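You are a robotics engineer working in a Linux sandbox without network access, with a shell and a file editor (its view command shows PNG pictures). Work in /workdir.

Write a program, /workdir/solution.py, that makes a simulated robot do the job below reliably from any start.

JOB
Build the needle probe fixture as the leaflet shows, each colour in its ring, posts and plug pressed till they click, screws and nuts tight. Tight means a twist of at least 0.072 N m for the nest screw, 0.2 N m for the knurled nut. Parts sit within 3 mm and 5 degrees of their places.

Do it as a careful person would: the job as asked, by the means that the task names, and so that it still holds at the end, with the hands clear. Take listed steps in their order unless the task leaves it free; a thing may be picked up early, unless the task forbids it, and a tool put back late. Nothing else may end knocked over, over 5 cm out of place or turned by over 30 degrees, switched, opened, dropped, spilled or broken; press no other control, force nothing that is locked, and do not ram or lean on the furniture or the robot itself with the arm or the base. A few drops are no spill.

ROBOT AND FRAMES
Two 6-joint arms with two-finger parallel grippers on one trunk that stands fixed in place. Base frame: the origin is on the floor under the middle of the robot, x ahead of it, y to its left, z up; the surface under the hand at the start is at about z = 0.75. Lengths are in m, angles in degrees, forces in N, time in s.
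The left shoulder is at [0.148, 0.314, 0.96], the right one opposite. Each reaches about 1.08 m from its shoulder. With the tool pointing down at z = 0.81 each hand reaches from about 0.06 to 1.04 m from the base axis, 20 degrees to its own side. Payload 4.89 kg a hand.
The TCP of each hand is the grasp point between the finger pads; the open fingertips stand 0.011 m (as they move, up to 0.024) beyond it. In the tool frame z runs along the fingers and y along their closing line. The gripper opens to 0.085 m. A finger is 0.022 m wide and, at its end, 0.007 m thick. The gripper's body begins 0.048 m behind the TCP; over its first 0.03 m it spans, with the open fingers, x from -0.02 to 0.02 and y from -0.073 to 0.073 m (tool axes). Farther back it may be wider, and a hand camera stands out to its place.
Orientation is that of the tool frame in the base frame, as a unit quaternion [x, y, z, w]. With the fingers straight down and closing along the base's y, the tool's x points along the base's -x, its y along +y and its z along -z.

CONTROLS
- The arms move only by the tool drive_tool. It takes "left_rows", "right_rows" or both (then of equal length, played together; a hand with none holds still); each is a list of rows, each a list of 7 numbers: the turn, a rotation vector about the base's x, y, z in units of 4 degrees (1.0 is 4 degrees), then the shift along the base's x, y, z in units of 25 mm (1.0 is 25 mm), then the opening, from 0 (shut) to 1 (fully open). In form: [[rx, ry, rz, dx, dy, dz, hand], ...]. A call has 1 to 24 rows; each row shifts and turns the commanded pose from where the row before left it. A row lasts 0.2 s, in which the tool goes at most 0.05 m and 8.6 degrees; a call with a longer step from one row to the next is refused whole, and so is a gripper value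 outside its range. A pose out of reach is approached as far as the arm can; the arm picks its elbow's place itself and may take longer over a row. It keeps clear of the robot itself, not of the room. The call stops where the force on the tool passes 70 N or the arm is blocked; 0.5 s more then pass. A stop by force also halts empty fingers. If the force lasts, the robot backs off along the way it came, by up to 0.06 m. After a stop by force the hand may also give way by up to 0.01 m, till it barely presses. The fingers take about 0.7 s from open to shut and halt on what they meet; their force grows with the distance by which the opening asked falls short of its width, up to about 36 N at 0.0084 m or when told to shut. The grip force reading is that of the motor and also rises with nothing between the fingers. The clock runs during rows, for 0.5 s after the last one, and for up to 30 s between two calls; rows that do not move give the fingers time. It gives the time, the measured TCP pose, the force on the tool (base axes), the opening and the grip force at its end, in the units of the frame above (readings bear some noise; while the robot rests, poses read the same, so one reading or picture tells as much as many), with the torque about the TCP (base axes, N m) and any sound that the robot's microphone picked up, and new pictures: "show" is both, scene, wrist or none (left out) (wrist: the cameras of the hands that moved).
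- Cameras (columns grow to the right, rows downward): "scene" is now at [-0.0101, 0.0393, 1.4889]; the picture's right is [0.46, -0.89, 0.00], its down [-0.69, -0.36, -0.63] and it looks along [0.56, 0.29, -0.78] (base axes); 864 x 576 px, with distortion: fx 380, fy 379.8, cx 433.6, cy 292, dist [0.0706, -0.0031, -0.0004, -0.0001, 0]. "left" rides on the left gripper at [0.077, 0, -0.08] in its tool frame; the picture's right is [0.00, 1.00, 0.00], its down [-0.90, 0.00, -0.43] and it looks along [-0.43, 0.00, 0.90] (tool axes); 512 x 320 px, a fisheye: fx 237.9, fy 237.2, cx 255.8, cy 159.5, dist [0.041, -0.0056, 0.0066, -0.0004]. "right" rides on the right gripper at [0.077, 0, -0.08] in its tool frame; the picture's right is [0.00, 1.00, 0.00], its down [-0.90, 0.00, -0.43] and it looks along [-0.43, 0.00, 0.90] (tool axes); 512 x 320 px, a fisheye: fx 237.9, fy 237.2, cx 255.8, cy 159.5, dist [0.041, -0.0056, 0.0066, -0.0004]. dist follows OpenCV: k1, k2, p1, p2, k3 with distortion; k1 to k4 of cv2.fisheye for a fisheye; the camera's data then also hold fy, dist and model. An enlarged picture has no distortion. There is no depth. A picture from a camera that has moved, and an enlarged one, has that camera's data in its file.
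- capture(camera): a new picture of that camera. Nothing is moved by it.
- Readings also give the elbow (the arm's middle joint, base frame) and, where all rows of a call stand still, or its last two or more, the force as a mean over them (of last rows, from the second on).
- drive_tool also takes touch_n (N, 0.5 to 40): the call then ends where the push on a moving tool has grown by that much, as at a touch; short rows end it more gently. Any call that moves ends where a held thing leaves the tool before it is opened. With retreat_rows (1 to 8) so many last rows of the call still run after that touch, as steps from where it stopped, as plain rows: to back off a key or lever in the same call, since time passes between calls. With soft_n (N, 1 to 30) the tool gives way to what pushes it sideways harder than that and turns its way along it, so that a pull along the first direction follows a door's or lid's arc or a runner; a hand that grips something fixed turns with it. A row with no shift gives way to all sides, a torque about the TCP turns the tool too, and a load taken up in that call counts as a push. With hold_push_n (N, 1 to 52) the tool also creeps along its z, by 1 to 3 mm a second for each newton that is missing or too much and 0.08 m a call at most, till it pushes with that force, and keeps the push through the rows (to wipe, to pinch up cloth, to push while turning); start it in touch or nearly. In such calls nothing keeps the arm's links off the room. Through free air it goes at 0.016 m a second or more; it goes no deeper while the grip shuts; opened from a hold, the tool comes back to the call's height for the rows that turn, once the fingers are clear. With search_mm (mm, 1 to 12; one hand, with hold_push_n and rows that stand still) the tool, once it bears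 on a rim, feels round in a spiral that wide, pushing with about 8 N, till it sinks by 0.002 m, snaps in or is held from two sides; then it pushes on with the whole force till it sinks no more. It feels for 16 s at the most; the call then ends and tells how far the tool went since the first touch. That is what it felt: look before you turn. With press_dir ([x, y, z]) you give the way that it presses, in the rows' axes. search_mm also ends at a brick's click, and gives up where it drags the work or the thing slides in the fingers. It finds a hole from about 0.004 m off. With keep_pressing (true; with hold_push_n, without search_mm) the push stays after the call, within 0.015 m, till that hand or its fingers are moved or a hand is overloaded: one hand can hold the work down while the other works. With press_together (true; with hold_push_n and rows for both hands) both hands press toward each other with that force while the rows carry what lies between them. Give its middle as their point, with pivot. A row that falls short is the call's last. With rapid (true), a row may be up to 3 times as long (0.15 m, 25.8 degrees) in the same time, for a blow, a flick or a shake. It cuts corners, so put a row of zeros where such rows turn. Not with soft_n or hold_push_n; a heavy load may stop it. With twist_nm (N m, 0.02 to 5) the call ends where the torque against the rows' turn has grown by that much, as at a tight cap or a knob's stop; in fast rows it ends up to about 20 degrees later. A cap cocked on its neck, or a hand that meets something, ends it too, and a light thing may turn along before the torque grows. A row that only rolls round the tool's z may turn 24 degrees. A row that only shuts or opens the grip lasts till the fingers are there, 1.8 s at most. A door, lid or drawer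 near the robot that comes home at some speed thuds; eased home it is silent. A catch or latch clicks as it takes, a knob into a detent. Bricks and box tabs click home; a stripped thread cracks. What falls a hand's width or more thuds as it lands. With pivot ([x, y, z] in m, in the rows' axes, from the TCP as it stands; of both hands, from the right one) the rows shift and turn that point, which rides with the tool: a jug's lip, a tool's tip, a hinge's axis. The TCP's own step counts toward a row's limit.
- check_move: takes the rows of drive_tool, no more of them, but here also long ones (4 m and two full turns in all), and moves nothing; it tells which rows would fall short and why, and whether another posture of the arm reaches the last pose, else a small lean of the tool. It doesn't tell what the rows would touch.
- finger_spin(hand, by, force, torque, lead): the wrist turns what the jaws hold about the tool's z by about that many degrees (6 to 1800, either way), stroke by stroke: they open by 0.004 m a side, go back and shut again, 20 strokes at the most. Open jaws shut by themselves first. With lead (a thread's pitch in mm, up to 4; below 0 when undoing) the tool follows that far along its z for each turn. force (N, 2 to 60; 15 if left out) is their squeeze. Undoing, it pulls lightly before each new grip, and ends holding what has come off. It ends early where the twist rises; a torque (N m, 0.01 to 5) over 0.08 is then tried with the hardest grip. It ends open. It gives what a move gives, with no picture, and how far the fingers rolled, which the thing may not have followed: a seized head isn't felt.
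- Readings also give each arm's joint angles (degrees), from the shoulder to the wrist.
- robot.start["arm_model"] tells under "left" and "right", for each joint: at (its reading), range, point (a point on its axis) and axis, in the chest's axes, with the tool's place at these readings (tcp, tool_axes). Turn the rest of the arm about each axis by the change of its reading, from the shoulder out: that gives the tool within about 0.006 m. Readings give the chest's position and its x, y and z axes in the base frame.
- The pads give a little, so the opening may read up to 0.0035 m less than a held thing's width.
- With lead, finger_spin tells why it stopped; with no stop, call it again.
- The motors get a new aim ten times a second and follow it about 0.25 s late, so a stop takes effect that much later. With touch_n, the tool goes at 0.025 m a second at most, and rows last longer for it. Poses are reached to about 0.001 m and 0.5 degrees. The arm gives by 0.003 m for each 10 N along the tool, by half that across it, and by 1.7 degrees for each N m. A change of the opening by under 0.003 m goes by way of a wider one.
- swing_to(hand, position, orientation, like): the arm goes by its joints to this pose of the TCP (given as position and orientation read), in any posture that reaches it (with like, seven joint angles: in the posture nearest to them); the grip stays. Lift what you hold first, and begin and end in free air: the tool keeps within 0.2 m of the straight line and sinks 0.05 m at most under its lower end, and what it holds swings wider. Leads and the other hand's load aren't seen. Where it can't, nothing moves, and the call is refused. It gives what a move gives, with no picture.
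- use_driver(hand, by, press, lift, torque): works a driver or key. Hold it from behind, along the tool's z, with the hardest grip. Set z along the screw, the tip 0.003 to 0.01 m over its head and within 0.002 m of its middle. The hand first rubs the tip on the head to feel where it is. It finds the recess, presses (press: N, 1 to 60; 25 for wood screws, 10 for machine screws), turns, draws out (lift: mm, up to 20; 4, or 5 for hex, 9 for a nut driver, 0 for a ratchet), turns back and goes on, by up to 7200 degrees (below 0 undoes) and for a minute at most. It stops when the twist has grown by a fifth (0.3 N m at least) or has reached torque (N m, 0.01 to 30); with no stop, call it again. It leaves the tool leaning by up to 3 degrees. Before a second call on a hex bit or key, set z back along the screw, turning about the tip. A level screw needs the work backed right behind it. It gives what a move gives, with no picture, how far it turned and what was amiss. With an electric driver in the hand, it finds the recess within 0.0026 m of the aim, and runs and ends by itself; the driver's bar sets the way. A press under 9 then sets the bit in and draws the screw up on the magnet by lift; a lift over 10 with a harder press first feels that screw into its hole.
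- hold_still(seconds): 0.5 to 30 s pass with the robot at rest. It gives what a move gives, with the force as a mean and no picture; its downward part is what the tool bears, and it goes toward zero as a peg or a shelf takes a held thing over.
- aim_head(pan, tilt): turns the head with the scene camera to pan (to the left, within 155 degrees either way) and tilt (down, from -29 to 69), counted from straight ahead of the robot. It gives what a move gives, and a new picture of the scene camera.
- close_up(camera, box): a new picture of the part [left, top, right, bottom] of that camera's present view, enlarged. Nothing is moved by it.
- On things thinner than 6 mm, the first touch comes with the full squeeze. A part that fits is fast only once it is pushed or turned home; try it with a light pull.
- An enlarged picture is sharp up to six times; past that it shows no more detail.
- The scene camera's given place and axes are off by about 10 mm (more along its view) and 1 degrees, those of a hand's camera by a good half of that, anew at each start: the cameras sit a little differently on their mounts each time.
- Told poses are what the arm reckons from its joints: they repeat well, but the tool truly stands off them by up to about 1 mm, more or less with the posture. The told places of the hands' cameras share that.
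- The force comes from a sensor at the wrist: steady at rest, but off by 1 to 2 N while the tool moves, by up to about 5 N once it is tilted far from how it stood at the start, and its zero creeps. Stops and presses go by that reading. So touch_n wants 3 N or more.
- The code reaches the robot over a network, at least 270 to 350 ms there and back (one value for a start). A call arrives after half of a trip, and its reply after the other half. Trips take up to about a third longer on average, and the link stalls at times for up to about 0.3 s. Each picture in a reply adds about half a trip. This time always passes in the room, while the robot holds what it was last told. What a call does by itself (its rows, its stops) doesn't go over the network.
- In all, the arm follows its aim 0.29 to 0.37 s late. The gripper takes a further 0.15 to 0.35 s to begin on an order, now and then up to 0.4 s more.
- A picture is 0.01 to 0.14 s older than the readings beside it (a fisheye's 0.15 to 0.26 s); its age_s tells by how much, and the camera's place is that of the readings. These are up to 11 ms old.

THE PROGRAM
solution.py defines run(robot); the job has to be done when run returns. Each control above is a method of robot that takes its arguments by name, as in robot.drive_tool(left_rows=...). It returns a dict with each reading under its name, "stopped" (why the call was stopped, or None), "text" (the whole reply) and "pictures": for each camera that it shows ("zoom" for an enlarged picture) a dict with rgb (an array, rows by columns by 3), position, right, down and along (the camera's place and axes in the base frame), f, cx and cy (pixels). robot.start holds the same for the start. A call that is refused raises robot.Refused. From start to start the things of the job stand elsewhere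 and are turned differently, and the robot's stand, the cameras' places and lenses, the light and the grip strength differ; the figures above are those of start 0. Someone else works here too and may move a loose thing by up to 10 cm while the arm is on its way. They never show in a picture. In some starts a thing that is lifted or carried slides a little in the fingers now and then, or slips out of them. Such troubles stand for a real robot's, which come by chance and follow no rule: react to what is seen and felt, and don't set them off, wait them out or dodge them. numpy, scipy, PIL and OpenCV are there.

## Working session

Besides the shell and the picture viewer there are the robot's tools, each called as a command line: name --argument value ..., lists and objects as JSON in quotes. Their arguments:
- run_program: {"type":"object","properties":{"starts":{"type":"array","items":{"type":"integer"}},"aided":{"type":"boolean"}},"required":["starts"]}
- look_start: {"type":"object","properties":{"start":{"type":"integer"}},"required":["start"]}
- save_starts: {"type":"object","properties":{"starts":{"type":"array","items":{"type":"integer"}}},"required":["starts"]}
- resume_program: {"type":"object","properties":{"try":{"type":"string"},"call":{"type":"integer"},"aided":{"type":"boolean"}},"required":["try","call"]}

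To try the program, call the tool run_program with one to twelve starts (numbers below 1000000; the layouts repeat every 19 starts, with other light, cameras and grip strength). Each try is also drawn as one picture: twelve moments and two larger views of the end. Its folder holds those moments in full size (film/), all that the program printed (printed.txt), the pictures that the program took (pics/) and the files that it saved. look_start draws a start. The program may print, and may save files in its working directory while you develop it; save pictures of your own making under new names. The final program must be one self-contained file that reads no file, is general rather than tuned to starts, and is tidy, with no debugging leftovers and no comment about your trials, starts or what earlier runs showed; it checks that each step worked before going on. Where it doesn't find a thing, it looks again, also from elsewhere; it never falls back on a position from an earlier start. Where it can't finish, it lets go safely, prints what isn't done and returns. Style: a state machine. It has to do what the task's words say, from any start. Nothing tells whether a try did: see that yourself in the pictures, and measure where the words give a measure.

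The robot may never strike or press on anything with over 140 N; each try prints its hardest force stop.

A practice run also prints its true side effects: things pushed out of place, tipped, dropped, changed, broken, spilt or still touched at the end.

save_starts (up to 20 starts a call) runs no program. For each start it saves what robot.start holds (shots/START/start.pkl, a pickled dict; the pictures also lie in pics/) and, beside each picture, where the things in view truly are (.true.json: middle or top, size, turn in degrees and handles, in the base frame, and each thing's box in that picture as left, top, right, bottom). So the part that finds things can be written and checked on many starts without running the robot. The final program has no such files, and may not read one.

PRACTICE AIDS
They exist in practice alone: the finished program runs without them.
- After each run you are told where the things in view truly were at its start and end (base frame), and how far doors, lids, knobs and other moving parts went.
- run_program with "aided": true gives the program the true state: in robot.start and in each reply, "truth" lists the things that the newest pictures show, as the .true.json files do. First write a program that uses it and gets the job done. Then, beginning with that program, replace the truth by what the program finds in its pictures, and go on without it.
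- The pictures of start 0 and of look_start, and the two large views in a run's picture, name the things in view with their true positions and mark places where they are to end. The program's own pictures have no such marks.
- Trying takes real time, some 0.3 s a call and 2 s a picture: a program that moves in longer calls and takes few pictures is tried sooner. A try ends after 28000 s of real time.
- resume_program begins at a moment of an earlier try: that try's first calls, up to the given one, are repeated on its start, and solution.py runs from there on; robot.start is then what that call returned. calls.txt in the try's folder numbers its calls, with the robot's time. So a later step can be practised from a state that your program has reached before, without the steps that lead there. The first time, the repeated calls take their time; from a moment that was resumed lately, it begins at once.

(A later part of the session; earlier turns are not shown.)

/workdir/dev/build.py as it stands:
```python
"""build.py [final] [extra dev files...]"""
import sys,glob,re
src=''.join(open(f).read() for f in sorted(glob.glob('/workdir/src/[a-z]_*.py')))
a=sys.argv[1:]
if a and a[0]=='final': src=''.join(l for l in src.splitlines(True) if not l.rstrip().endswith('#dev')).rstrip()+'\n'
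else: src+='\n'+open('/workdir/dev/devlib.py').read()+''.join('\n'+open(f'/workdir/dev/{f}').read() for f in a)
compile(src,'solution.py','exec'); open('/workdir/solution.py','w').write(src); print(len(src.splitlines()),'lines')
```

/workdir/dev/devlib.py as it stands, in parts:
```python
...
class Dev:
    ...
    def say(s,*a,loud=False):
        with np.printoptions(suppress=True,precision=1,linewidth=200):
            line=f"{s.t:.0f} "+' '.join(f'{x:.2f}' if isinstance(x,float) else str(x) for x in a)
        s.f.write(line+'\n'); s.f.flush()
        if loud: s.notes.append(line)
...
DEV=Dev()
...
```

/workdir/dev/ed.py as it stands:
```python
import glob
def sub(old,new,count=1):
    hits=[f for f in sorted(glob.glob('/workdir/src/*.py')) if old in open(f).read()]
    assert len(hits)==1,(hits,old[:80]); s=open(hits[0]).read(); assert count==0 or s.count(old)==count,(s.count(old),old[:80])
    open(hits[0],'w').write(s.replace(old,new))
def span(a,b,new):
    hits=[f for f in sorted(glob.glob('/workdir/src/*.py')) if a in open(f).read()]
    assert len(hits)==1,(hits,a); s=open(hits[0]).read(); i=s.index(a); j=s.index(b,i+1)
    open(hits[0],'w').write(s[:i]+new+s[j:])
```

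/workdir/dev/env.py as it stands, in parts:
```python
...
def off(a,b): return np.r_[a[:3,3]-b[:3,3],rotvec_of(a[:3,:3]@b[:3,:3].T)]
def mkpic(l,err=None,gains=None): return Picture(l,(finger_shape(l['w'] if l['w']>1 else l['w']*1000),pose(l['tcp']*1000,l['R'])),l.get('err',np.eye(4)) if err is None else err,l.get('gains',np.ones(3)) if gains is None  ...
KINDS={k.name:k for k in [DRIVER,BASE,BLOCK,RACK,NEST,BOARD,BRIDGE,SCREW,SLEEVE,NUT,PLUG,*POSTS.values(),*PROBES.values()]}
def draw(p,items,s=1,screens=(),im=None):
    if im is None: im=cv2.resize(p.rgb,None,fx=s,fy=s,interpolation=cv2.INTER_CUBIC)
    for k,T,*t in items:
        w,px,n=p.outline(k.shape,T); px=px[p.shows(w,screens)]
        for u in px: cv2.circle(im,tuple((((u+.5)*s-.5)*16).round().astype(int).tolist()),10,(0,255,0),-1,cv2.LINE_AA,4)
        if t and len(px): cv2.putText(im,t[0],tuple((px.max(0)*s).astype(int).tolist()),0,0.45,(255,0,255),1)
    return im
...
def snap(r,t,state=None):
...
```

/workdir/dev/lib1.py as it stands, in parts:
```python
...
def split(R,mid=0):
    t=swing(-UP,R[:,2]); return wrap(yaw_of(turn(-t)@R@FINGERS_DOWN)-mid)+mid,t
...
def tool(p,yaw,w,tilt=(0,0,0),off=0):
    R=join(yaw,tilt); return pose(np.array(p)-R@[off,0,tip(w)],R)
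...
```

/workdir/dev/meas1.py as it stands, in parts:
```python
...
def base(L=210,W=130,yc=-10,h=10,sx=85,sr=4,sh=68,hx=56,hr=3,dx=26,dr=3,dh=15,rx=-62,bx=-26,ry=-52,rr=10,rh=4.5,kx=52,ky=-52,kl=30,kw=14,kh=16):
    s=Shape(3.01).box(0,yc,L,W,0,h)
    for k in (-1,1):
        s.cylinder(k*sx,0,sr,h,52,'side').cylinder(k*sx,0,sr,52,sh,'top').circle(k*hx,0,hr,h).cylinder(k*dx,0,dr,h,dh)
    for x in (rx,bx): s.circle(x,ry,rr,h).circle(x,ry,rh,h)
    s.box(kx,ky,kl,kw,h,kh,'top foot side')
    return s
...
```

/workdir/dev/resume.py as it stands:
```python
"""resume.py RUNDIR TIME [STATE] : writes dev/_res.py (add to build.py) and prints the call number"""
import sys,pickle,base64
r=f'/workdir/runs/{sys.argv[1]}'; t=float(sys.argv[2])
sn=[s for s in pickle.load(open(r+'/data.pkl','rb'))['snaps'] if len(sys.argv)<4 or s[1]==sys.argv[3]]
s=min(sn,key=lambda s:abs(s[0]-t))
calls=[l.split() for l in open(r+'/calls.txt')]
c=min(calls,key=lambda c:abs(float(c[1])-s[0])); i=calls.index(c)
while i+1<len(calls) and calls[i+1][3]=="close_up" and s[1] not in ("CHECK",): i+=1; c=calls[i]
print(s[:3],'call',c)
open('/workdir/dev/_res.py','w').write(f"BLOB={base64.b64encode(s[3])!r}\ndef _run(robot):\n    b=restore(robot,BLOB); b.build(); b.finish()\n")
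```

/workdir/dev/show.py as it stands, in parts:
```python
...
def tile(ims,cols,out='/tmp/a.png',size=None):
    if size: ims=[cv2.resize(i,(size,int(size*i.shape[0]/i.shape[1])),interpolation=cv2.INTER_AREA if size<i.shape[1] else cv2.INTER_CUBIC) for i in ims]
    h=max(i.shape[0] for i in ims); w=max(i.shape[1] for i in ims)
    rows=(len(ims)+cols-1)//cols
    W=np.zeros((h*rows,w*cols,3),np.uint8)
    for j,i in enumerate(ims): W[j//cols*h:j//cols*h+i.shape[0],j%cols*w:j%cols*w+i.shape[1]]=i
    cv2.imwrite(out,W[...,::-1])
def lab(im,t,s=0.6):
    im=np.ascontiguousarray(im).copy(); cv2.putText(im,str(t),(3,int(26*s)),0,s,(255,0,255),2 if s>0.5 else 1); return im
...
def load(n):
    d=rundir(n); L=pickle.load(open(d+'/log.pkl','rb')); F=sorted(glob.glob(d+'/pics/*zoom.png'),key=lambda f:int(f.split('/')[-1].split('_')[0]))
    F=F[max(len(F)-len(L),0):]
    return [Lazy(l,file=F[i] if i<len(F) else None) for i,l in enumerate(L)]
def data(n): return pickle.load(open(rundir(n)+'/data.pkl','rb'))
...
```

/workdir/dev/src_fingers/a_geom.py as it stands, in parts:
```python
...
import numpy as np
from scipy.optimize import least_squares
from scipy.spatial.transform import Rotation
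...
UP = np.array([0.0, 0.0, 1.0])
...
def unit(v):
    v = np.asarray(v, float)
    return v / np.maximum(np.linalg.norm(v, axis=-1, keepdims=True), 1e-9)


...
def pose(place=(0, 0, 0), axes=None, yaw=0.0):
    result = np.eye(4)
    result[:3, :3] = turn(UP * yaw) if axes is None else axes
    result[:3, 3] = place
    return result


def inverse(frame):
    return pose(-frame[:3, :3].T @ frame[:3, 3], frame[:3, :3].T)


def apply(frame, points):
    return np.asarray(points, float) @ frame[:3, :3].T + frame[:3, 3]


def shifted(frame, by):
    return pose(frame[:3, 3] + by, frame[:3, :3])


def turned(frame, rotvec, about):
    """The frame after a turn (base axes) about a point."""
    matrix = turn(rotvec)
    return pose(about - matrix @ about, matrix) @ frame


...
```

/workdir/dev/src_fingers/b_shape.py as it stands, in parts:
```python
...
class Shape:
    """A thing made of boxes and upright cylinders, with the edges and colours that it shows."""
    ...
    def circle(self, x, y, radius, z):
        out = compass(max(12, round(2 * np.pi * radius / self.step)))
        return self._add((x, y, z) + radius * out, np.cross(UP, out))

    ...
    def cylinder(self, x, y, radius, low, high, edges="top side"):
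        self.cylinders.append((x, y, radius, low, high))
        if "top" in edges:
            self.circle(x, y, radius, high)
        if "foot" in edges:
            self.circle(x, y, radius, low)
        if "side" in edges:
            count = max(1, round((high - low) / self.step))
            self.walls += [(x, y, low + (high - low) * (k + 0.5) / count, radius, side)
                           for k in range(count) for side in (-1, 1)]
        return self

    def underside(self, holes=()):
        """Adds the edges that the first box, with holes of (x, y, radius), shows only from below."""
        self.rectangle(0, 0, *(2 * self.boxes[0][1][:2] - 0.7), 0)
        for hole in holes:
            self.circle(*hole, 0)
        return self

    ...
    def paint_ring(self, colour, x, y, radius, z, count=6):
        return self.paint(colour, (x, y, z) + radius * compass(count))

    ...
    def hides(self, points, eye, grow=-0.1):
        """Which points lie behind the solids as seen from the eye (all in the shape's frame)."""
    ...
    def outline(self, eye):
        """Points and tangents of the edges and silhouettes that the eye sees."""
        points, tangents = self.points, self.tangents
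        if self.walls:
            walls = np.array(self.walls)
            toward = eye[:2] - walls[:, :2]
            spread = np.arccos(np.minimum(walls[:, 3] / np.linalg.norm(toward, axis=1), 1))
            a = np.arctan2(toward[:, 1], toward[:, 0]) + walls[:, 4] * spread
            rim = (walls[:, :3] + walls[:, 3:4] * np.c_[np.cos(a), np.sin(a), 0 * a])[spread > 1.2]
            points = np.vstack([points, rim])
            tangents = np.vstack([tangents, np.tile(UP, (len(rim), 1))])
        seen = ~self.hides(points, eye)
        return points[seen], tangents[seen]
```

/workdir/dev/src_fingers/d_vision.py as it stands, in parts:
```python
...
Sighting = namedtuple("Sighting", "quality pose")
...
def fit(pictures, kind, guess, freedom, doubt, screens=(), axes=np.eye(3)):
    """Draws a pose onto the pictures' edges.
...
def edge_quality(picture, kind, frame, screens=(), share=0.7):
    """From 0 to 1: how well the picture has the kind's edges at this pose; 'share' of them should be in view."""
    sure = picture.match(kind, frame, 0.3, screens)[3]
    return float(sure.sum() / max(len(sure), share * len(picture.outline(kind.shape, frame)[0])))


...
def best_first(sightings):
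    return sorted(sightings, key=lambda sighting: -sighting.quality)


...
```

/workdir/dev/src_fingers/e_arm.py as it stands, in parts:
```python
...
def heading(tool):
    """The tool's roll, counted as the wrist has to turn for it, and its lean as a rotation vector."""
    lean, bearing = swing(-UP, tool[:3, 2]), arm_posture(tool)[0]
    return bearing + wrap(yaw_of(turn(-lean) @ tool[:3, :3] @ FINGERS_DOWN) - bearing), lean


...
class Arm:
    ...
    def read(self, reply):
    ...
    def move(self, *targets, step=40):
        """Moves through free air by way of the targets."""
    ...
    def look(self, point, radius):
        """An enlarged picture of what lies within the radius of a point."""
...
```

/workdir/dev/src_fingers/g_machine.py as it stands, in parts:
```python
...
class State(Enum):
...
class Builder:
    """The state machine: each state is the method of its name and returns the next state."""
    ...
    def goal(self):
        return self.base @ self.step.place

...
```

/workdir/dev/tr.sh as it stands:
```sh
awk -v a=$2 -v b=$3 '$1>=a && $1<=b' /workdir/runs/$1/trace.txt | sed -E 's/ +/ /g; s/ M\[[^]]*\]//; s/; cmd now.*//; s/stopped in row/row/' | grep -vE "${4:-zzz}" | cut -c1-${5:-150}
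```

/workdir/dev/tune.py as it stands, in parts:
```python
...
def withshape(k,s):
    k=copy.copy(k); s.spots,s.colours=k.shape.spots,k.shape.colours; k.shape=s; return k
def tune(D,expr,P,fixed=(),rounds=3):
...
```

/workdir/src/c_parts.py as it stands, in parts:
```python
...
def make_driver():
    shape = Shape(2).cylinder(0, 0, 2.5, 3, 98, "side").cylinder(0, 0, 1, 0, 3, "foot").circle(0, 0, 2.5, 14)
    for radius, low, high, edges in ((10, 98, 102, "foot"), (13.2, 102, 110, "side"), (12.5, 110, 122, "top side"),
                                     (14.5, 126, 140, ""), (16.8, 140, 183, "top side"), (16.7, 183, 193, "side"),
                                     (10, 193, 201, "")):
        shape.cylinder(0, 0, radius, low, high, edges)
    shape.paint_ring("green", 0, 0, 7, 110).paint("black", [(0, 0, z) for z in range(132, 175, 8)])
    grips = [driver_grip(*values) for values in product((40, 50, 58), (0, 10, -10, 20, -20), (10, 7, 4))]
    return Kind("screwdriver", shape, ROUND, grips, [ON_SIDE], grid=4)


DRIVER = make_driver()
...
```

```bash
cd /workdir/dev; cat ../runs/029*/notes.txt; ls ../runs/029*/pics | tr '\n' ' '; python3 - <<'E'
import re
s=open('show.py').read()
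s=s.replace("    return [Lazy","    F=F[max(len(F)-len(L),0):]\n    return [Lazy")
open('show.py','w').write(s)
E
cat > p7.py <<'E'
from env import *
L=load(sys.argv[1]); idx=eval(sys.argv[2]) if len(sys.argv)>2 else range(len(L)); S=int(sys.argv[3]) if len(sys.argv)>3 else 384
tile([lab(draw(mkpic(L[i]),[(KINDS[L[i]['kind']],L[i]['pose'])] if 'kind' in L[i] else [],S/512),f"{i} {L[i]['tag']}",.5) for i in idx],1536//S)
E
python3 p7.py 29_306
```

```text
176 seen 0.53 [ 5.1  0.9  0.  -0.   0.   2.2]
190 State.PLACE 33.50
202 touch 5.10
207 swivel 31.90 
212 TURN_SCREW screw Refused('null is not a number from 0 to 20') [782.  405.  965.9]
212 put back screwdriver
244 GRASP screw Dropped() [780.6 405.  819.9]
254 seen 0.12 [ 6.5  7.7  0.   0.  -0.  -0.3]
269 State.PLACE 31.60
283 touch -10.90
287 swivel 31.30 
292 TURN_SCREW screw Refused('null is not a number from 0 to 20') [780.4 405.6 945. ]
292 put back screwdriver
333 GRASP screw Dropped() [780.5 406.7 819.3]
343 seen 0.13 [ 8.5  7.1  0.   0.  -0.   0.8]
358 State.PLACE 31.60
372 touch -11.20
376 swivel 31.60 
381 TURN_SCREW screw Refused('null is not a number from 0 to 20') [780.7 405.8 945.3]
381 put back screwdriver
422 GRASP screw Dropped() [780.2 405.5 822.6]
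431 seen 0.13 [10.   7.2  0.   0.   0.   1.6]
447 State.PLACE 31.90
461 touch -11.50
466 swivel 31.90 
471 TURN_SCREW screw Refused('null is not a number from 0 to 20') [778.7 406.7 944.2]
471 put back screwdriver
511 GRASP screw Dropped() [779.  406.3 823.7]
521 seen 0.12 [10.7  6.4  0.   0.  -0.   1.9]
536 State.PLACE 30.40
538 TURN_SCREW screw Dropped() [918.8 251.8 868.8]
556 GRASP screw Dropped() [777.7 405.5 822.8]
566 seen 0.00 [ 3.5 -0.   0.  -0.  -0.   1.4]
577 grasp failed screwdriver 0.32 27.30
580 State.CHOOSE 47.10
593 touch -11.43
598 swivel 47.70 
603 TURN_SCREW screw Refused('null is not a number from 0 to 20') [782.4 402.9 807.1]
603 put back screwdriver
621   base 0.40 [-0.9  2.   0.   0.   0.   0.6]
626   base 0.79 [-1.2  9.4  0.   0.   0.   0.5]
631   seen 0.13 [1.5 2.4 0.  0.  0.  0. ]
659   seat screw 14.97
661   seat screw 14.87
670   seat screw 14.68
687   felt 3.58
689   seat screw 3.98
690   seat screw 3.78
700 seen 0.00 [ 3.7  0.1  0.   0.  -0.   1.5]
711 grasp failed screwdriver -0.08 27.30
714 State.CHOOSE 47.10
728 touch -7.32
732 swivel 48.40 
737 TURN_SCREW screw Blocked() [780.1 409.4 813.5]
737 put back screwdriver
754   base 0.54 [0.6 3.5 0.  0.  0.  0. ]
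760   base 0.79 [0.8 6.9 0.  0.  0.  0.2]
081_zoom.json 081_zoom.png 083_zoom.json 083_zoom.png 091_zoom.json 091_zoom.png 095_zoom.json 095_zoom.png 097_zoom.json 097_zoom.png 100_zoom.json 100_zoom.png 102_zoom.json 102_zoom.png 108_zoom.json 108_zoom.png 111_zoom.json 111_zoom.png 121_zoom.json 121_zoom.png 123_zoom.json 123_zoom.png 131_zoom.json 131_zoom.png 136_zoom.json 136_zoom.png 138_zoom.json 138_zoom.png 141_zoom.json 141_zoom.png 143_zoom.json 143_zoom.png 151_zoom.json 151_zoom.png 153_zoom.json 153_zoom.png 163_zoom.json 163_zoom.png 165_zoom.json 165_zoom.png 173_zoom.json 173_zoom.png 178_zoom.json 178_zoom.png 180_zoom.json 180_zoom.png 182_zoom.json 182_zoom.png 184_zoom.json 184_zoom.png 193_zoom.json 193_zoom.png 195_zoom.json 195_zoom.png 205_zoom.json 205_zoom.png 207_zoom.json 207_zoom.png 214_zoom.json 214_zoom.png 219_zoom.json 219_zoom.png 221_zoom.json 221_zoom.png 223_zoom.json 223_zoom.png 225_zoom.json 225_zoom.png 233_zoom.json 233_zoom.png 235_zoom.json 235_zoom.png 245_zoom.json 245_zoom.png 247_zoom.json 247_zoom.png 255_zoom.json 255_zoom.png 259_zoom.json 259_zoom.png 269_zoom.json 269_zoom.png 271_zoom.json 271_zoom.png 278_zoom.json 278_zoom.png 283_zoom.json 283_zoom.png 285_zoom.json 285_zoom.png 287_zoom.json 287_zoom.png 289_zoom.json 289_zoom.png 295_zoom.json 295_zoom.png 298_zoom.json 298_zoom.png 300_zoom.json 300_zoom.png 302_zoom.json 302_zoom.png 309_zoom.json 309_zoom.png 310_zoom.json 310_zoom.png 316_zoom.json 316_zoom.png 317_zoom.json 317_zoom.png 327_zoom.json 327_zoom.png 329_zoom.json 329_zoom.png 336_zoom.json 336_zoom.png 340_zoom.json 340_zoom.png 343_zoom.json 343_zoom.png 345_zoom.json 345_zoom.png 352_zoom.json 352_zoom.png 354_zoom.json 354_zoom.png 
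```

View /tmp/a.png

```text
read_image /tmp/a.png failed: ret.returncode=1, ret.stderr=b'convert: the picture is 1536x6144 pixels; each side may be at most 4096\n'
```

```bash
cd /workdir/dev; python3 p7.py 29_306 "range(6)" 512; sh tr.sh 029_start306 186 212
```

```text
187 . [919.6 251.6 777.6] y81 l40 w33.5 g22.9 F[1.1, 1.1, 2.9] 
188 . [919.6 251.6 777.6] y81 l40 w33.5 g22.0 F[0.9, 1.2, 2.7] 
190 . [919.5 251.4 869.5] y81 l41 w33.5 g21.3 F[1.1, 1.0, 1.1] 
190 State.PLACE 33.50
190 pic 1 lifted
197 . [ 771.2 347.9 1015.8] y-0 l50 w33.5 g22.0 F[-0.7, -0.2, -0.2] 
202 . [771.3 348.4 949.1] y-0 l50 w33.5 g21.8 F[-1.4, 0.1, 1.0] row 21 : TOUCH
202 touch 5.10
202 pic 2 touch
207 . [781.9 348.2 951.9] y-0 l1 w31.9 g19.2 F[1.1, -0.1, 8.4] 
207 swivel 31.90 
207 pic 3 swivelled
209 . [781.6 348. 963.3] y-0 l0 w31.9 g18.5 F[0.4, -0.5, -1.0] 
209 pic 4 up
212 . [782. 405. 965.9] y-0 l0 w31.9 g18.9 F[-0.2, -0.7, 0.0] 
212 pic 5 over
212 TURN_SCREW screw Refused('null is not a number from 0 to 20') [782. 405. 965.9]
212 RECOVER 1 screw
212 PUT_BACK 1 screw
212 put back screwdriver
```

View /tmp/a.png

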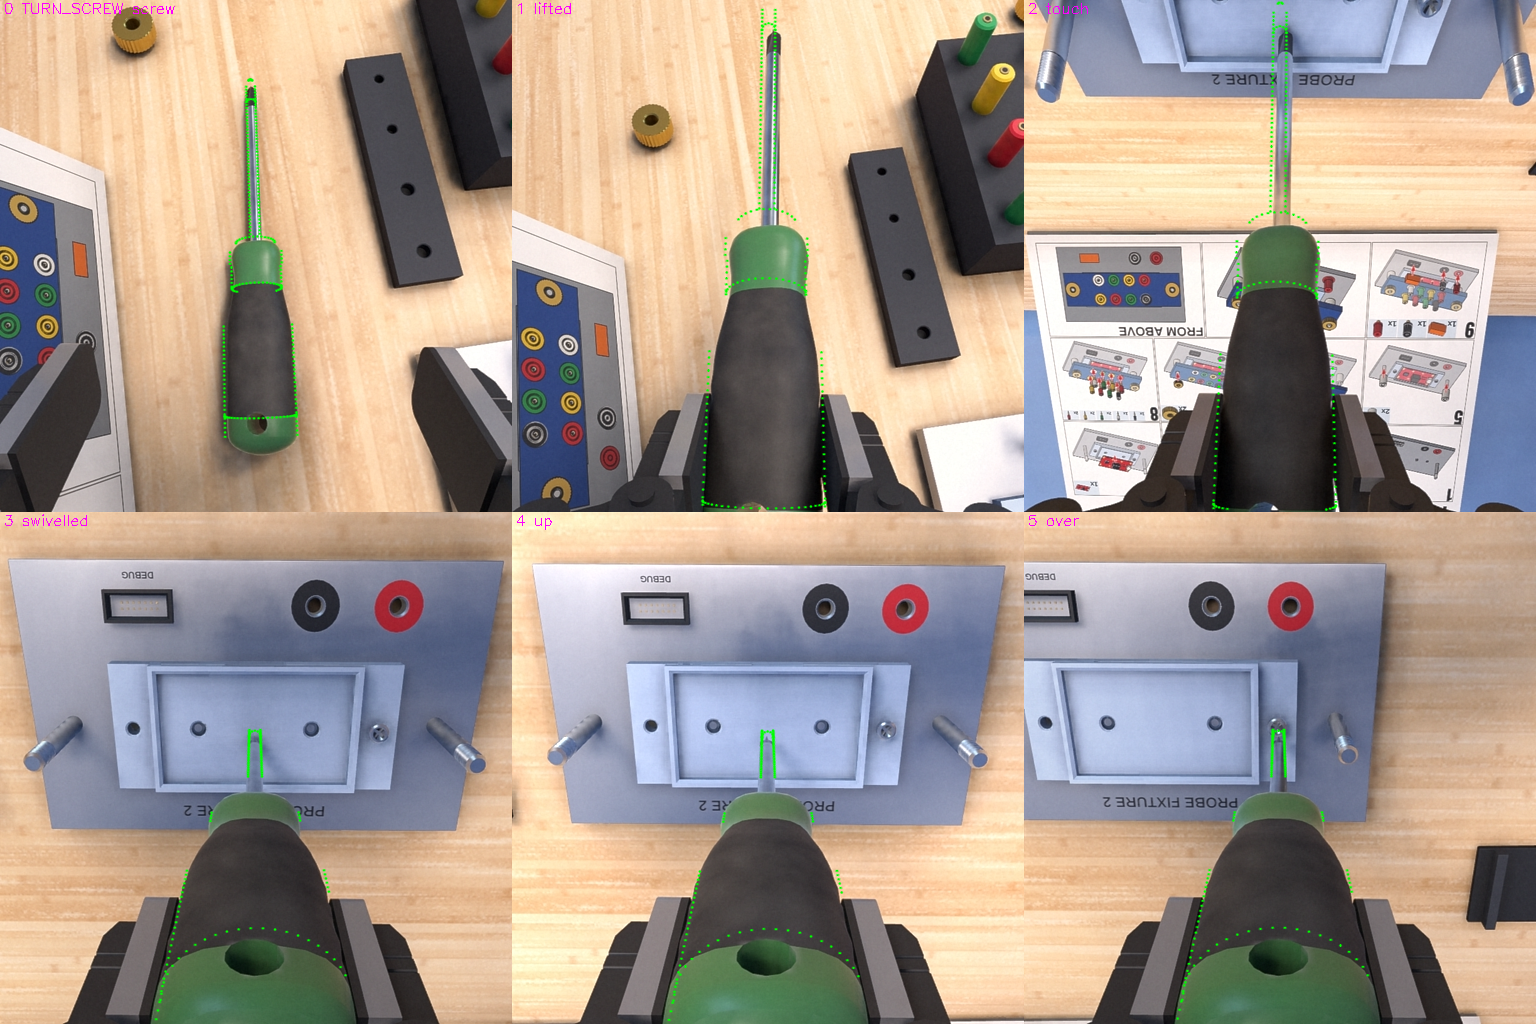

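```bash
cd /workdir/dev; python3 resume.py 029_start306 212 RECOVER; sed -n 78,88p ../runs/029_start306/calls.txt | cut -c1-100; cat > x4.py <<'E'
def _ts(self):
  try:
    arm,bench=self.arm,self.bench
    def shot(t):
        DEV.tag=t
        arm.look(self.goal[:3,3]+UP*25,25)
        DEV.say([(t['centre'],t['yaw']) for t in DEV.truth if 'screw' in t['name']],loud=True)
    arm.move(shifted(arm.aim,(-4.5,0,0)),step=10); shot('over')
    for i in range(3):
        r=self.robot.use_driver(hand='left',by=2400,press=10,lift=4,torque=0.16); arm.read(r); arm.aim=arm.tool
        DEV.say('driver',arm.tool[:3,3],*heading(arm.tool),arm.width,[l for l in r['text'].split('\n') if not l.startswith(('left_','right_','chest','head','left j','right j'))],loud=True)
        shot('driven')
        if arm.stop: break
    arm.move(shifted(arm.aim,UP*10)); shot('up')
  except Exception as e: DEV.say(repr(e),loud=True)
  return State.END
Builder.recover=_ts
Builder.finish=lambda s: None
E
python3 build.py x4.py _res.py
```

```text
(211.9, 'RECOVER', 1) call ['80', '212.2', 's', 'close_up']
78 209.6 s close_up
79 211.9 s drive_tool
80 212.2 s close_up
81 214.7 s drive_tool
82 219.6 s drive_tool
83 224.9 s drive_tool
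84 226.4 s drive_tool
85 226.7 s close_up
86 231.4 s drive_tool
87 231.7 s close_up
88 234.5 s drive_tool
2040 lines
```

resume_program --try "029_start306" --call 80 --aided true

```text
start 306: the program ran to its end; ended at 323 s after 8 calls; force stops 0; side effects: nj driver is still touched; picture: runs/030_start306/film.png
truly, at the start (base frame, m): board nest middle [0.564, 0.444, 0.756], turned -119.0 degrees; target board middle [0.659, 0.811, 0.758], turned 131.0 degrees; probe bridge middle [0.872, 0.675, 0.766], turned 38.0 degrees; red needle probe middle [0.767, 0.108, 0.783], turned -92.0 degrees; yellow needle probe middle [0.724, 0.074, 0.783], turned -92.0 degrees; green needle probe middle [0.764, 0.036, 0.783], turned -92.0 degrees; white needle probe middle [0.726, 0.146, 0.783], turned -92.0 degrees; black needle probe middle [0.722, 0.038, 0.783], turned -92.0 degrees; green needle probe middle [0.768, 0.144, 0.783], turned -92.0 degrees; red needle probe middle [0.725, 0.11, 0.783], turned -92.0 degrees; yellow needle probe middle [0.766, 0.072, 0.783], turned -92.0 degrees; spacer sleeve middle [0.643, 0.212, 0.765], turned -111.0 degrees; spacer sleeve middle [0.644, 0.272, 0.765], turned 74.0 degrees; nest screw middle [0.65, 0.013, 0.758], turned 50.0 degrees; knurled nut middle [0.961, 0.027, 0.757], turned -123.0 degrees; knurled nut middle [0.677, -0.038, 0.757], turned -128.0 degrees
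truly, at the end (base frame, m): board nest middle [0.78, 0.35, 0.769], turned -90.0 degrees; target board middle [0.659, 0.811, 0.758], turned 131.0 degrees; probe bridge middle [0.872, 0.675, 0.766], turned 38.0 degrees; red needle probe middle [0.767, 0.108, 0.783], turned -92.0 degrees; yellow needle probe middle [0.724, 0.074, 0.783], turned -92.0 degrees; green needle probe middle [0.764, 0.036, 0.783], turned -92.0 degrees; white needle probe middle [0.726, 0.146, 0.783], turned -92.0 degrees; black needle probe middle [0.722, 0.038, 0.783], turned -92.0 degrees; green needle probe middle [0.768, 0.144, 0.783], turned -92.0 degrees; red needle probe middle [0.725, 0.11, 0.783], turned -92.0 degrees; yellow needle probe middle [0.766, 0.072, 0.783], turned -92.0 degrees; spacer sleeve middle [0.643, 0.212, 0.765], turned -111.0 degrees; spacer sleeve middle [0.644, 0.272, 0.765], turned 74.0 degrees; nest screw middle [0.78, 0.406, 0.767], turned 111.0 degrees; nest screw middle [0.678, 0.323, 0.758], turned 55.0 degrees; knurled nut middle [0.961, 0.027, 0.757], turned -123.0 degrees
sim 323 real 328 cpu 1
```

```bash
cd /workdir/dev; cat ../runs/030*/notes.txt; python3 p7.py 30_306
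```

```text
214 [([0.78, 0.406, 0.77], 142.0), ([0.678, 0.323, 0.758], 55.0)]
271 driver [778.8 402.8 959.3] -114.65 [ 0.7 -0.4  0. ] 31.90 ['time_s: 270.7', 'turned: 688.0']
271 [([0.78, 0.406, 0.769], 150.0), ([0.678, 0.323, 0.758], 55.0)]
321 driver [779.5 403.4 952.2] 23.90 [ 0.5 -0.6  0. ] 31.90 ['time_s: 320.9', 'turned: 781.0', 'stopped: the twist has grown']
321 [([0.78, 0.406, 0.767], 111.0), ([0.678, 0.323, 0.758], 55.0)]
323 [([0.78, 0.406, 0.767], 111.0), ([0.678, 0.323, 0.758], 55.0)]
```

View /tmp/a.png

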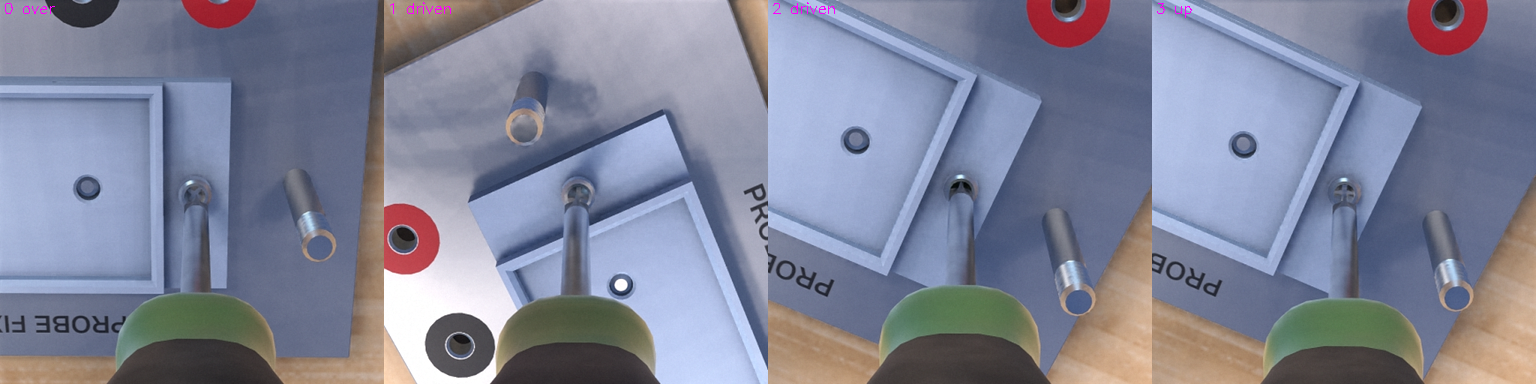

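```bash
cd /workdir/dev
cat > e1.py <<'E'
from ed import *
sub('''(x, y, low + (high - low) * (k + 0.5) / count, radius, side)''','''(x, y, low + (high - low) * (k + 0.5) / count, radius, 0, side)''')
sub('''    def underside(self''','''    def lathe(self, profile):
        """Adds a smooth solid round the z axis, given its radius at some heights."""
        heights, radii = np.array(list(profile.items())).T
        for k in range(1, len(heights)):
            self.cylinder(0, 0, min(radii[k - 1:k + 1]), *heights[k - 1:k + 1], "")
        radius = PchipInterpolator(heights, radii)
        self.walls += [(0, 0, z, radius(z), radius(z, 1), side)
                       for z in np.linspace(heights[:-1], heights[1:], 4, endpoint=False).flat for side in (-1, 1)]
        return self

    def underside(self''')
span('''            walls = np.array(self.walls)''','''        seen = ~self.hides(points, eye)''','''            walls = np.array(self.walls)
            (dx, dy, dz), (radius, slope, side) = (eye - walls[:, :3]).T, walls[:, 3:].T
            cosine = (radius + slope * dz) / np.hypot(dx, dy)
            a = np.arctan2(dy, dx) + side * np.arccos(np.clip(cosine, -1, 1))
            rim = walls[:, :3] + np.c_[radius * np.cos(a), radius * np.sin(a), 0 * a]
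            along = unit(np.cross(np.c_[np.cos(a), np.sin(a), -slope], eye - rim))
            grazed = (np.abs(cosine) < 1) & (np.hypot(dx, dy) > 2.76 * radius)
            points, tangents = np.vstack([points, rim[grazed]]), np.vstack([tangents, along[grazed]])
''')
sub('from scipy.optimize','from scipy.interpolate import PchipInterpolator\nfrom scipy.optimize')
span('''    shape = Shape(2).cylinder(0, 0, 2.5, 3, 98''','''    shape.paint_ring("green", 0, 0, 7, 110)''','''    shape = Shape(2.5).lathe({0: 0.5, 2: 1.7, 6: 2.5}).cylinder(0, 0, 2.5, 6, 98, "side").circle(0, 0, 2.5, 14)
    shape.lathe({98: 7, 100: 11, 102: 12.4, 104: 13.1, 106: 13.4, 118: 12.4, 122: 12.7, 130: 14.6, 142: 16.4,
                 156: 16.7, 170: 16.8, 191: 16.8, 195: 15.3, 198: 12, 201: 4})
    shape.circle(0, 0, 12.7, 122).circle(0, 0, 16.8, 184)
''')
E
python3 e1.py
cat > t1.py <<'E'
from tune import *
D=[]
def add(l,g,fr,t):
    tool=pose(l['tcp']*1000,l['R']); D.append(dict(t=t,p=mkpic(l),k=DRIVER,g=g,fr=fr,ax=np.c_[unit(np.cross(tool[:3,1],UP)),tool[:3,1],UP] if t!='lie' else np.eye(3),sc=[],tool=tool))
L=load('29_306'); M=load('30_306'); N=load('28_306')
for l in (L[0],N[0],N[1]): add(l,L[0]['pose'],(5,5,.2,.3,.3,3),'lie')
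for i in (1,2,3,4): add(L[i],L[i]['guess'],(5,1,5,1,10,1),f'h{i}')
G=inverse(pose(L[4]['tcp']*1000,L[4]['R']))@L[4]['guess']
for i in (1,2): add(M[i],pose(M[i]['tcp']*1000,M[i]['R'])@G,(5,1,5,1,10,1),f'd{i}')
for d in D:
    tool=d['tool']; c=[]
    for a,x in product(range(-4,5,2),(-3,0,3)):
        g=shifted(turned(d['g'],tool[:3,1]*a,apply(tool,(0,0,13))),tool[:3,0]*x) if d['t']!='lie' else shifted(d['g'],d['g'][:3,2]*x)
        T=fit([d['p']],DRIVER,g,d['fr'],1.6,axes=d['ax']); c.append(Sighting(edge_quality(d['p'],DRIVER,T),T))
    s=best_first(c)[0]; print(d['t'],round(s.quality,2),off(s.pose,d['g']),s.pose[:3,3]); d['g']=s.pose
P=dict(t=0,rs=2.5,zb=14,zc=98,rc=13.4,rn=12.4,z1=122,r1=12.7,r2=14.6,r3=16.4,rh=16.7,z2=184,rb=16.8,ze=191)
ex='''Shape(2.5).lathe({t:.5,t+2:1.7,t+6:rs}).cylinder(0,0,rs,6,98,"side").circle(0,0,rs,zb).lathe({zc:7,zc+2:rc-2.4,zc+4:rc-1,zc+6:rc-.3,zc+8:rc,118:rn,z1:r1,130:r2,142:r3,156:rh,170:rh+.1,ze:rb,ze+4:15.3,ze+7:12,ze+10:4}).circle(0,0,r1,z1).circle(0,0,rb,z2)'''
tune(D,ex,P,fixed=('zb',))
for d in D: print(d['t'],d['T'][:3,3],apply(inverse(d['tool']),d['T'][:3,3]))
b=snap('29_306',212); print('screw',b.goal[:3,3],'floor',b.base[2,3]+21)
k=withshape(DRIVER,eval(ex,globals(),P))
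tile([draw(D[i]['p'],[(k,D[i]['T'])]) for i in (0,3,6)],3)
E
time python3 t1.py
```

```text
lie 0.51 [-0.02  0.6  -0.12  0.04 -0.   -0.09] [896.65  81.59 767.26]
lie 0.44 [-1.43 -1.68  0.02 -0.03  0.   -0.29] [895.24  79.32 767.39]
lie 0.51 [-4.33  0.04 -0.02 -0.04  0.01 -1.36] [892.34  81.03 767.35]
h1 0.67 [ -1.86   1.01 -10.81   2.34  -0.37  -0.71] [890.53  80.95 850.13]
h2 0.53 [10.19  1.99 -0.19  0.63 -2.06  0.01] [791.79 349.43 775.42]
h3 0.5 [ 4.82  0.45  1.67  0.34 -1.63 -0.01] [785.5  349.51 772.17]
h4 0.53 [ 3.89 -0.51  4.3   0.01 -1.71 -0.01] [783.18 348.36 786.21]
d1 0.57 [-0.3  -3.25  1.9  -1.53  0.04 -0.01] [781.13 404.35 779.87]
d2 0.47 [ 1.4   1.39  3.94  0.61 -0.64 -0.  ] [779.97 405.2  774.73]
start 0.539
0.587 {'t': 0, 'rs': 2.75, 'zb': 14, 'zc': 98.15, 'rc': 13.4, 'rn': 12.0, 'z1': 121.85, 'r1': 12.7, 'r2': 14.35, 'r3': 16.25, 'rh': 16.7, 'z2': 184.15, 'rb': 16.8, 'ze': 190.2}
0.619 {'t': 0, 'rs': 2.81, 'zb': 14, 'zc': 98.21, 'rc': 13.34, 'rn': 12.0, 'z1': 121.85, 'r1': 12.7, 'r2': 14.35, 'r3': 16.25, 'rh': 16.64, 'z2': 184.15, 'rb': 16.74, 'ze': 190.2}
0.621 {'t': -0.06, 'rs': 2.87, 'zb': 14, 'zc': 98.21, 'rc': 13.34, 'rn': 12.0, 'z1': 121.85, 'r1': 12.7, 'r2': 14.35, 'r3': 16.25, 'rh': 16.64, 'z2': 184.15, 'rb': 16.74, 'ze': 190.2}
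lie [896.65  81.57 767.18] [ 66.92  -4.95 186.78]
lie [893.22  79.74 767.12] [ 41.56 -98.16 136.79]
lie [892.35  80.96 767.2 ] [  51.19 -147.47  117.47]
h1 [890.31  80.93 849.99] [118.79   2.22 127.19]
h2 [791.63 349.95 775.38] [120.13   2.55 127.11]
h3 [785.08 349.09 774.82] [ -1.41   0.19 177.11]
h4 [783.7  348.37 786.62] [ -1.39  -0.33 176.69]
d1 [781.11 405.76 785.51] [  1.33   0.61 173.82]
d2 [779.72 404.84 777.87] [  1.48   0.64 174.33]
screw [780.73 405.07 759.  ] floor 770.995074971468
real	0m12.521s
user	0m12.292s
sys	0m0.261s
```

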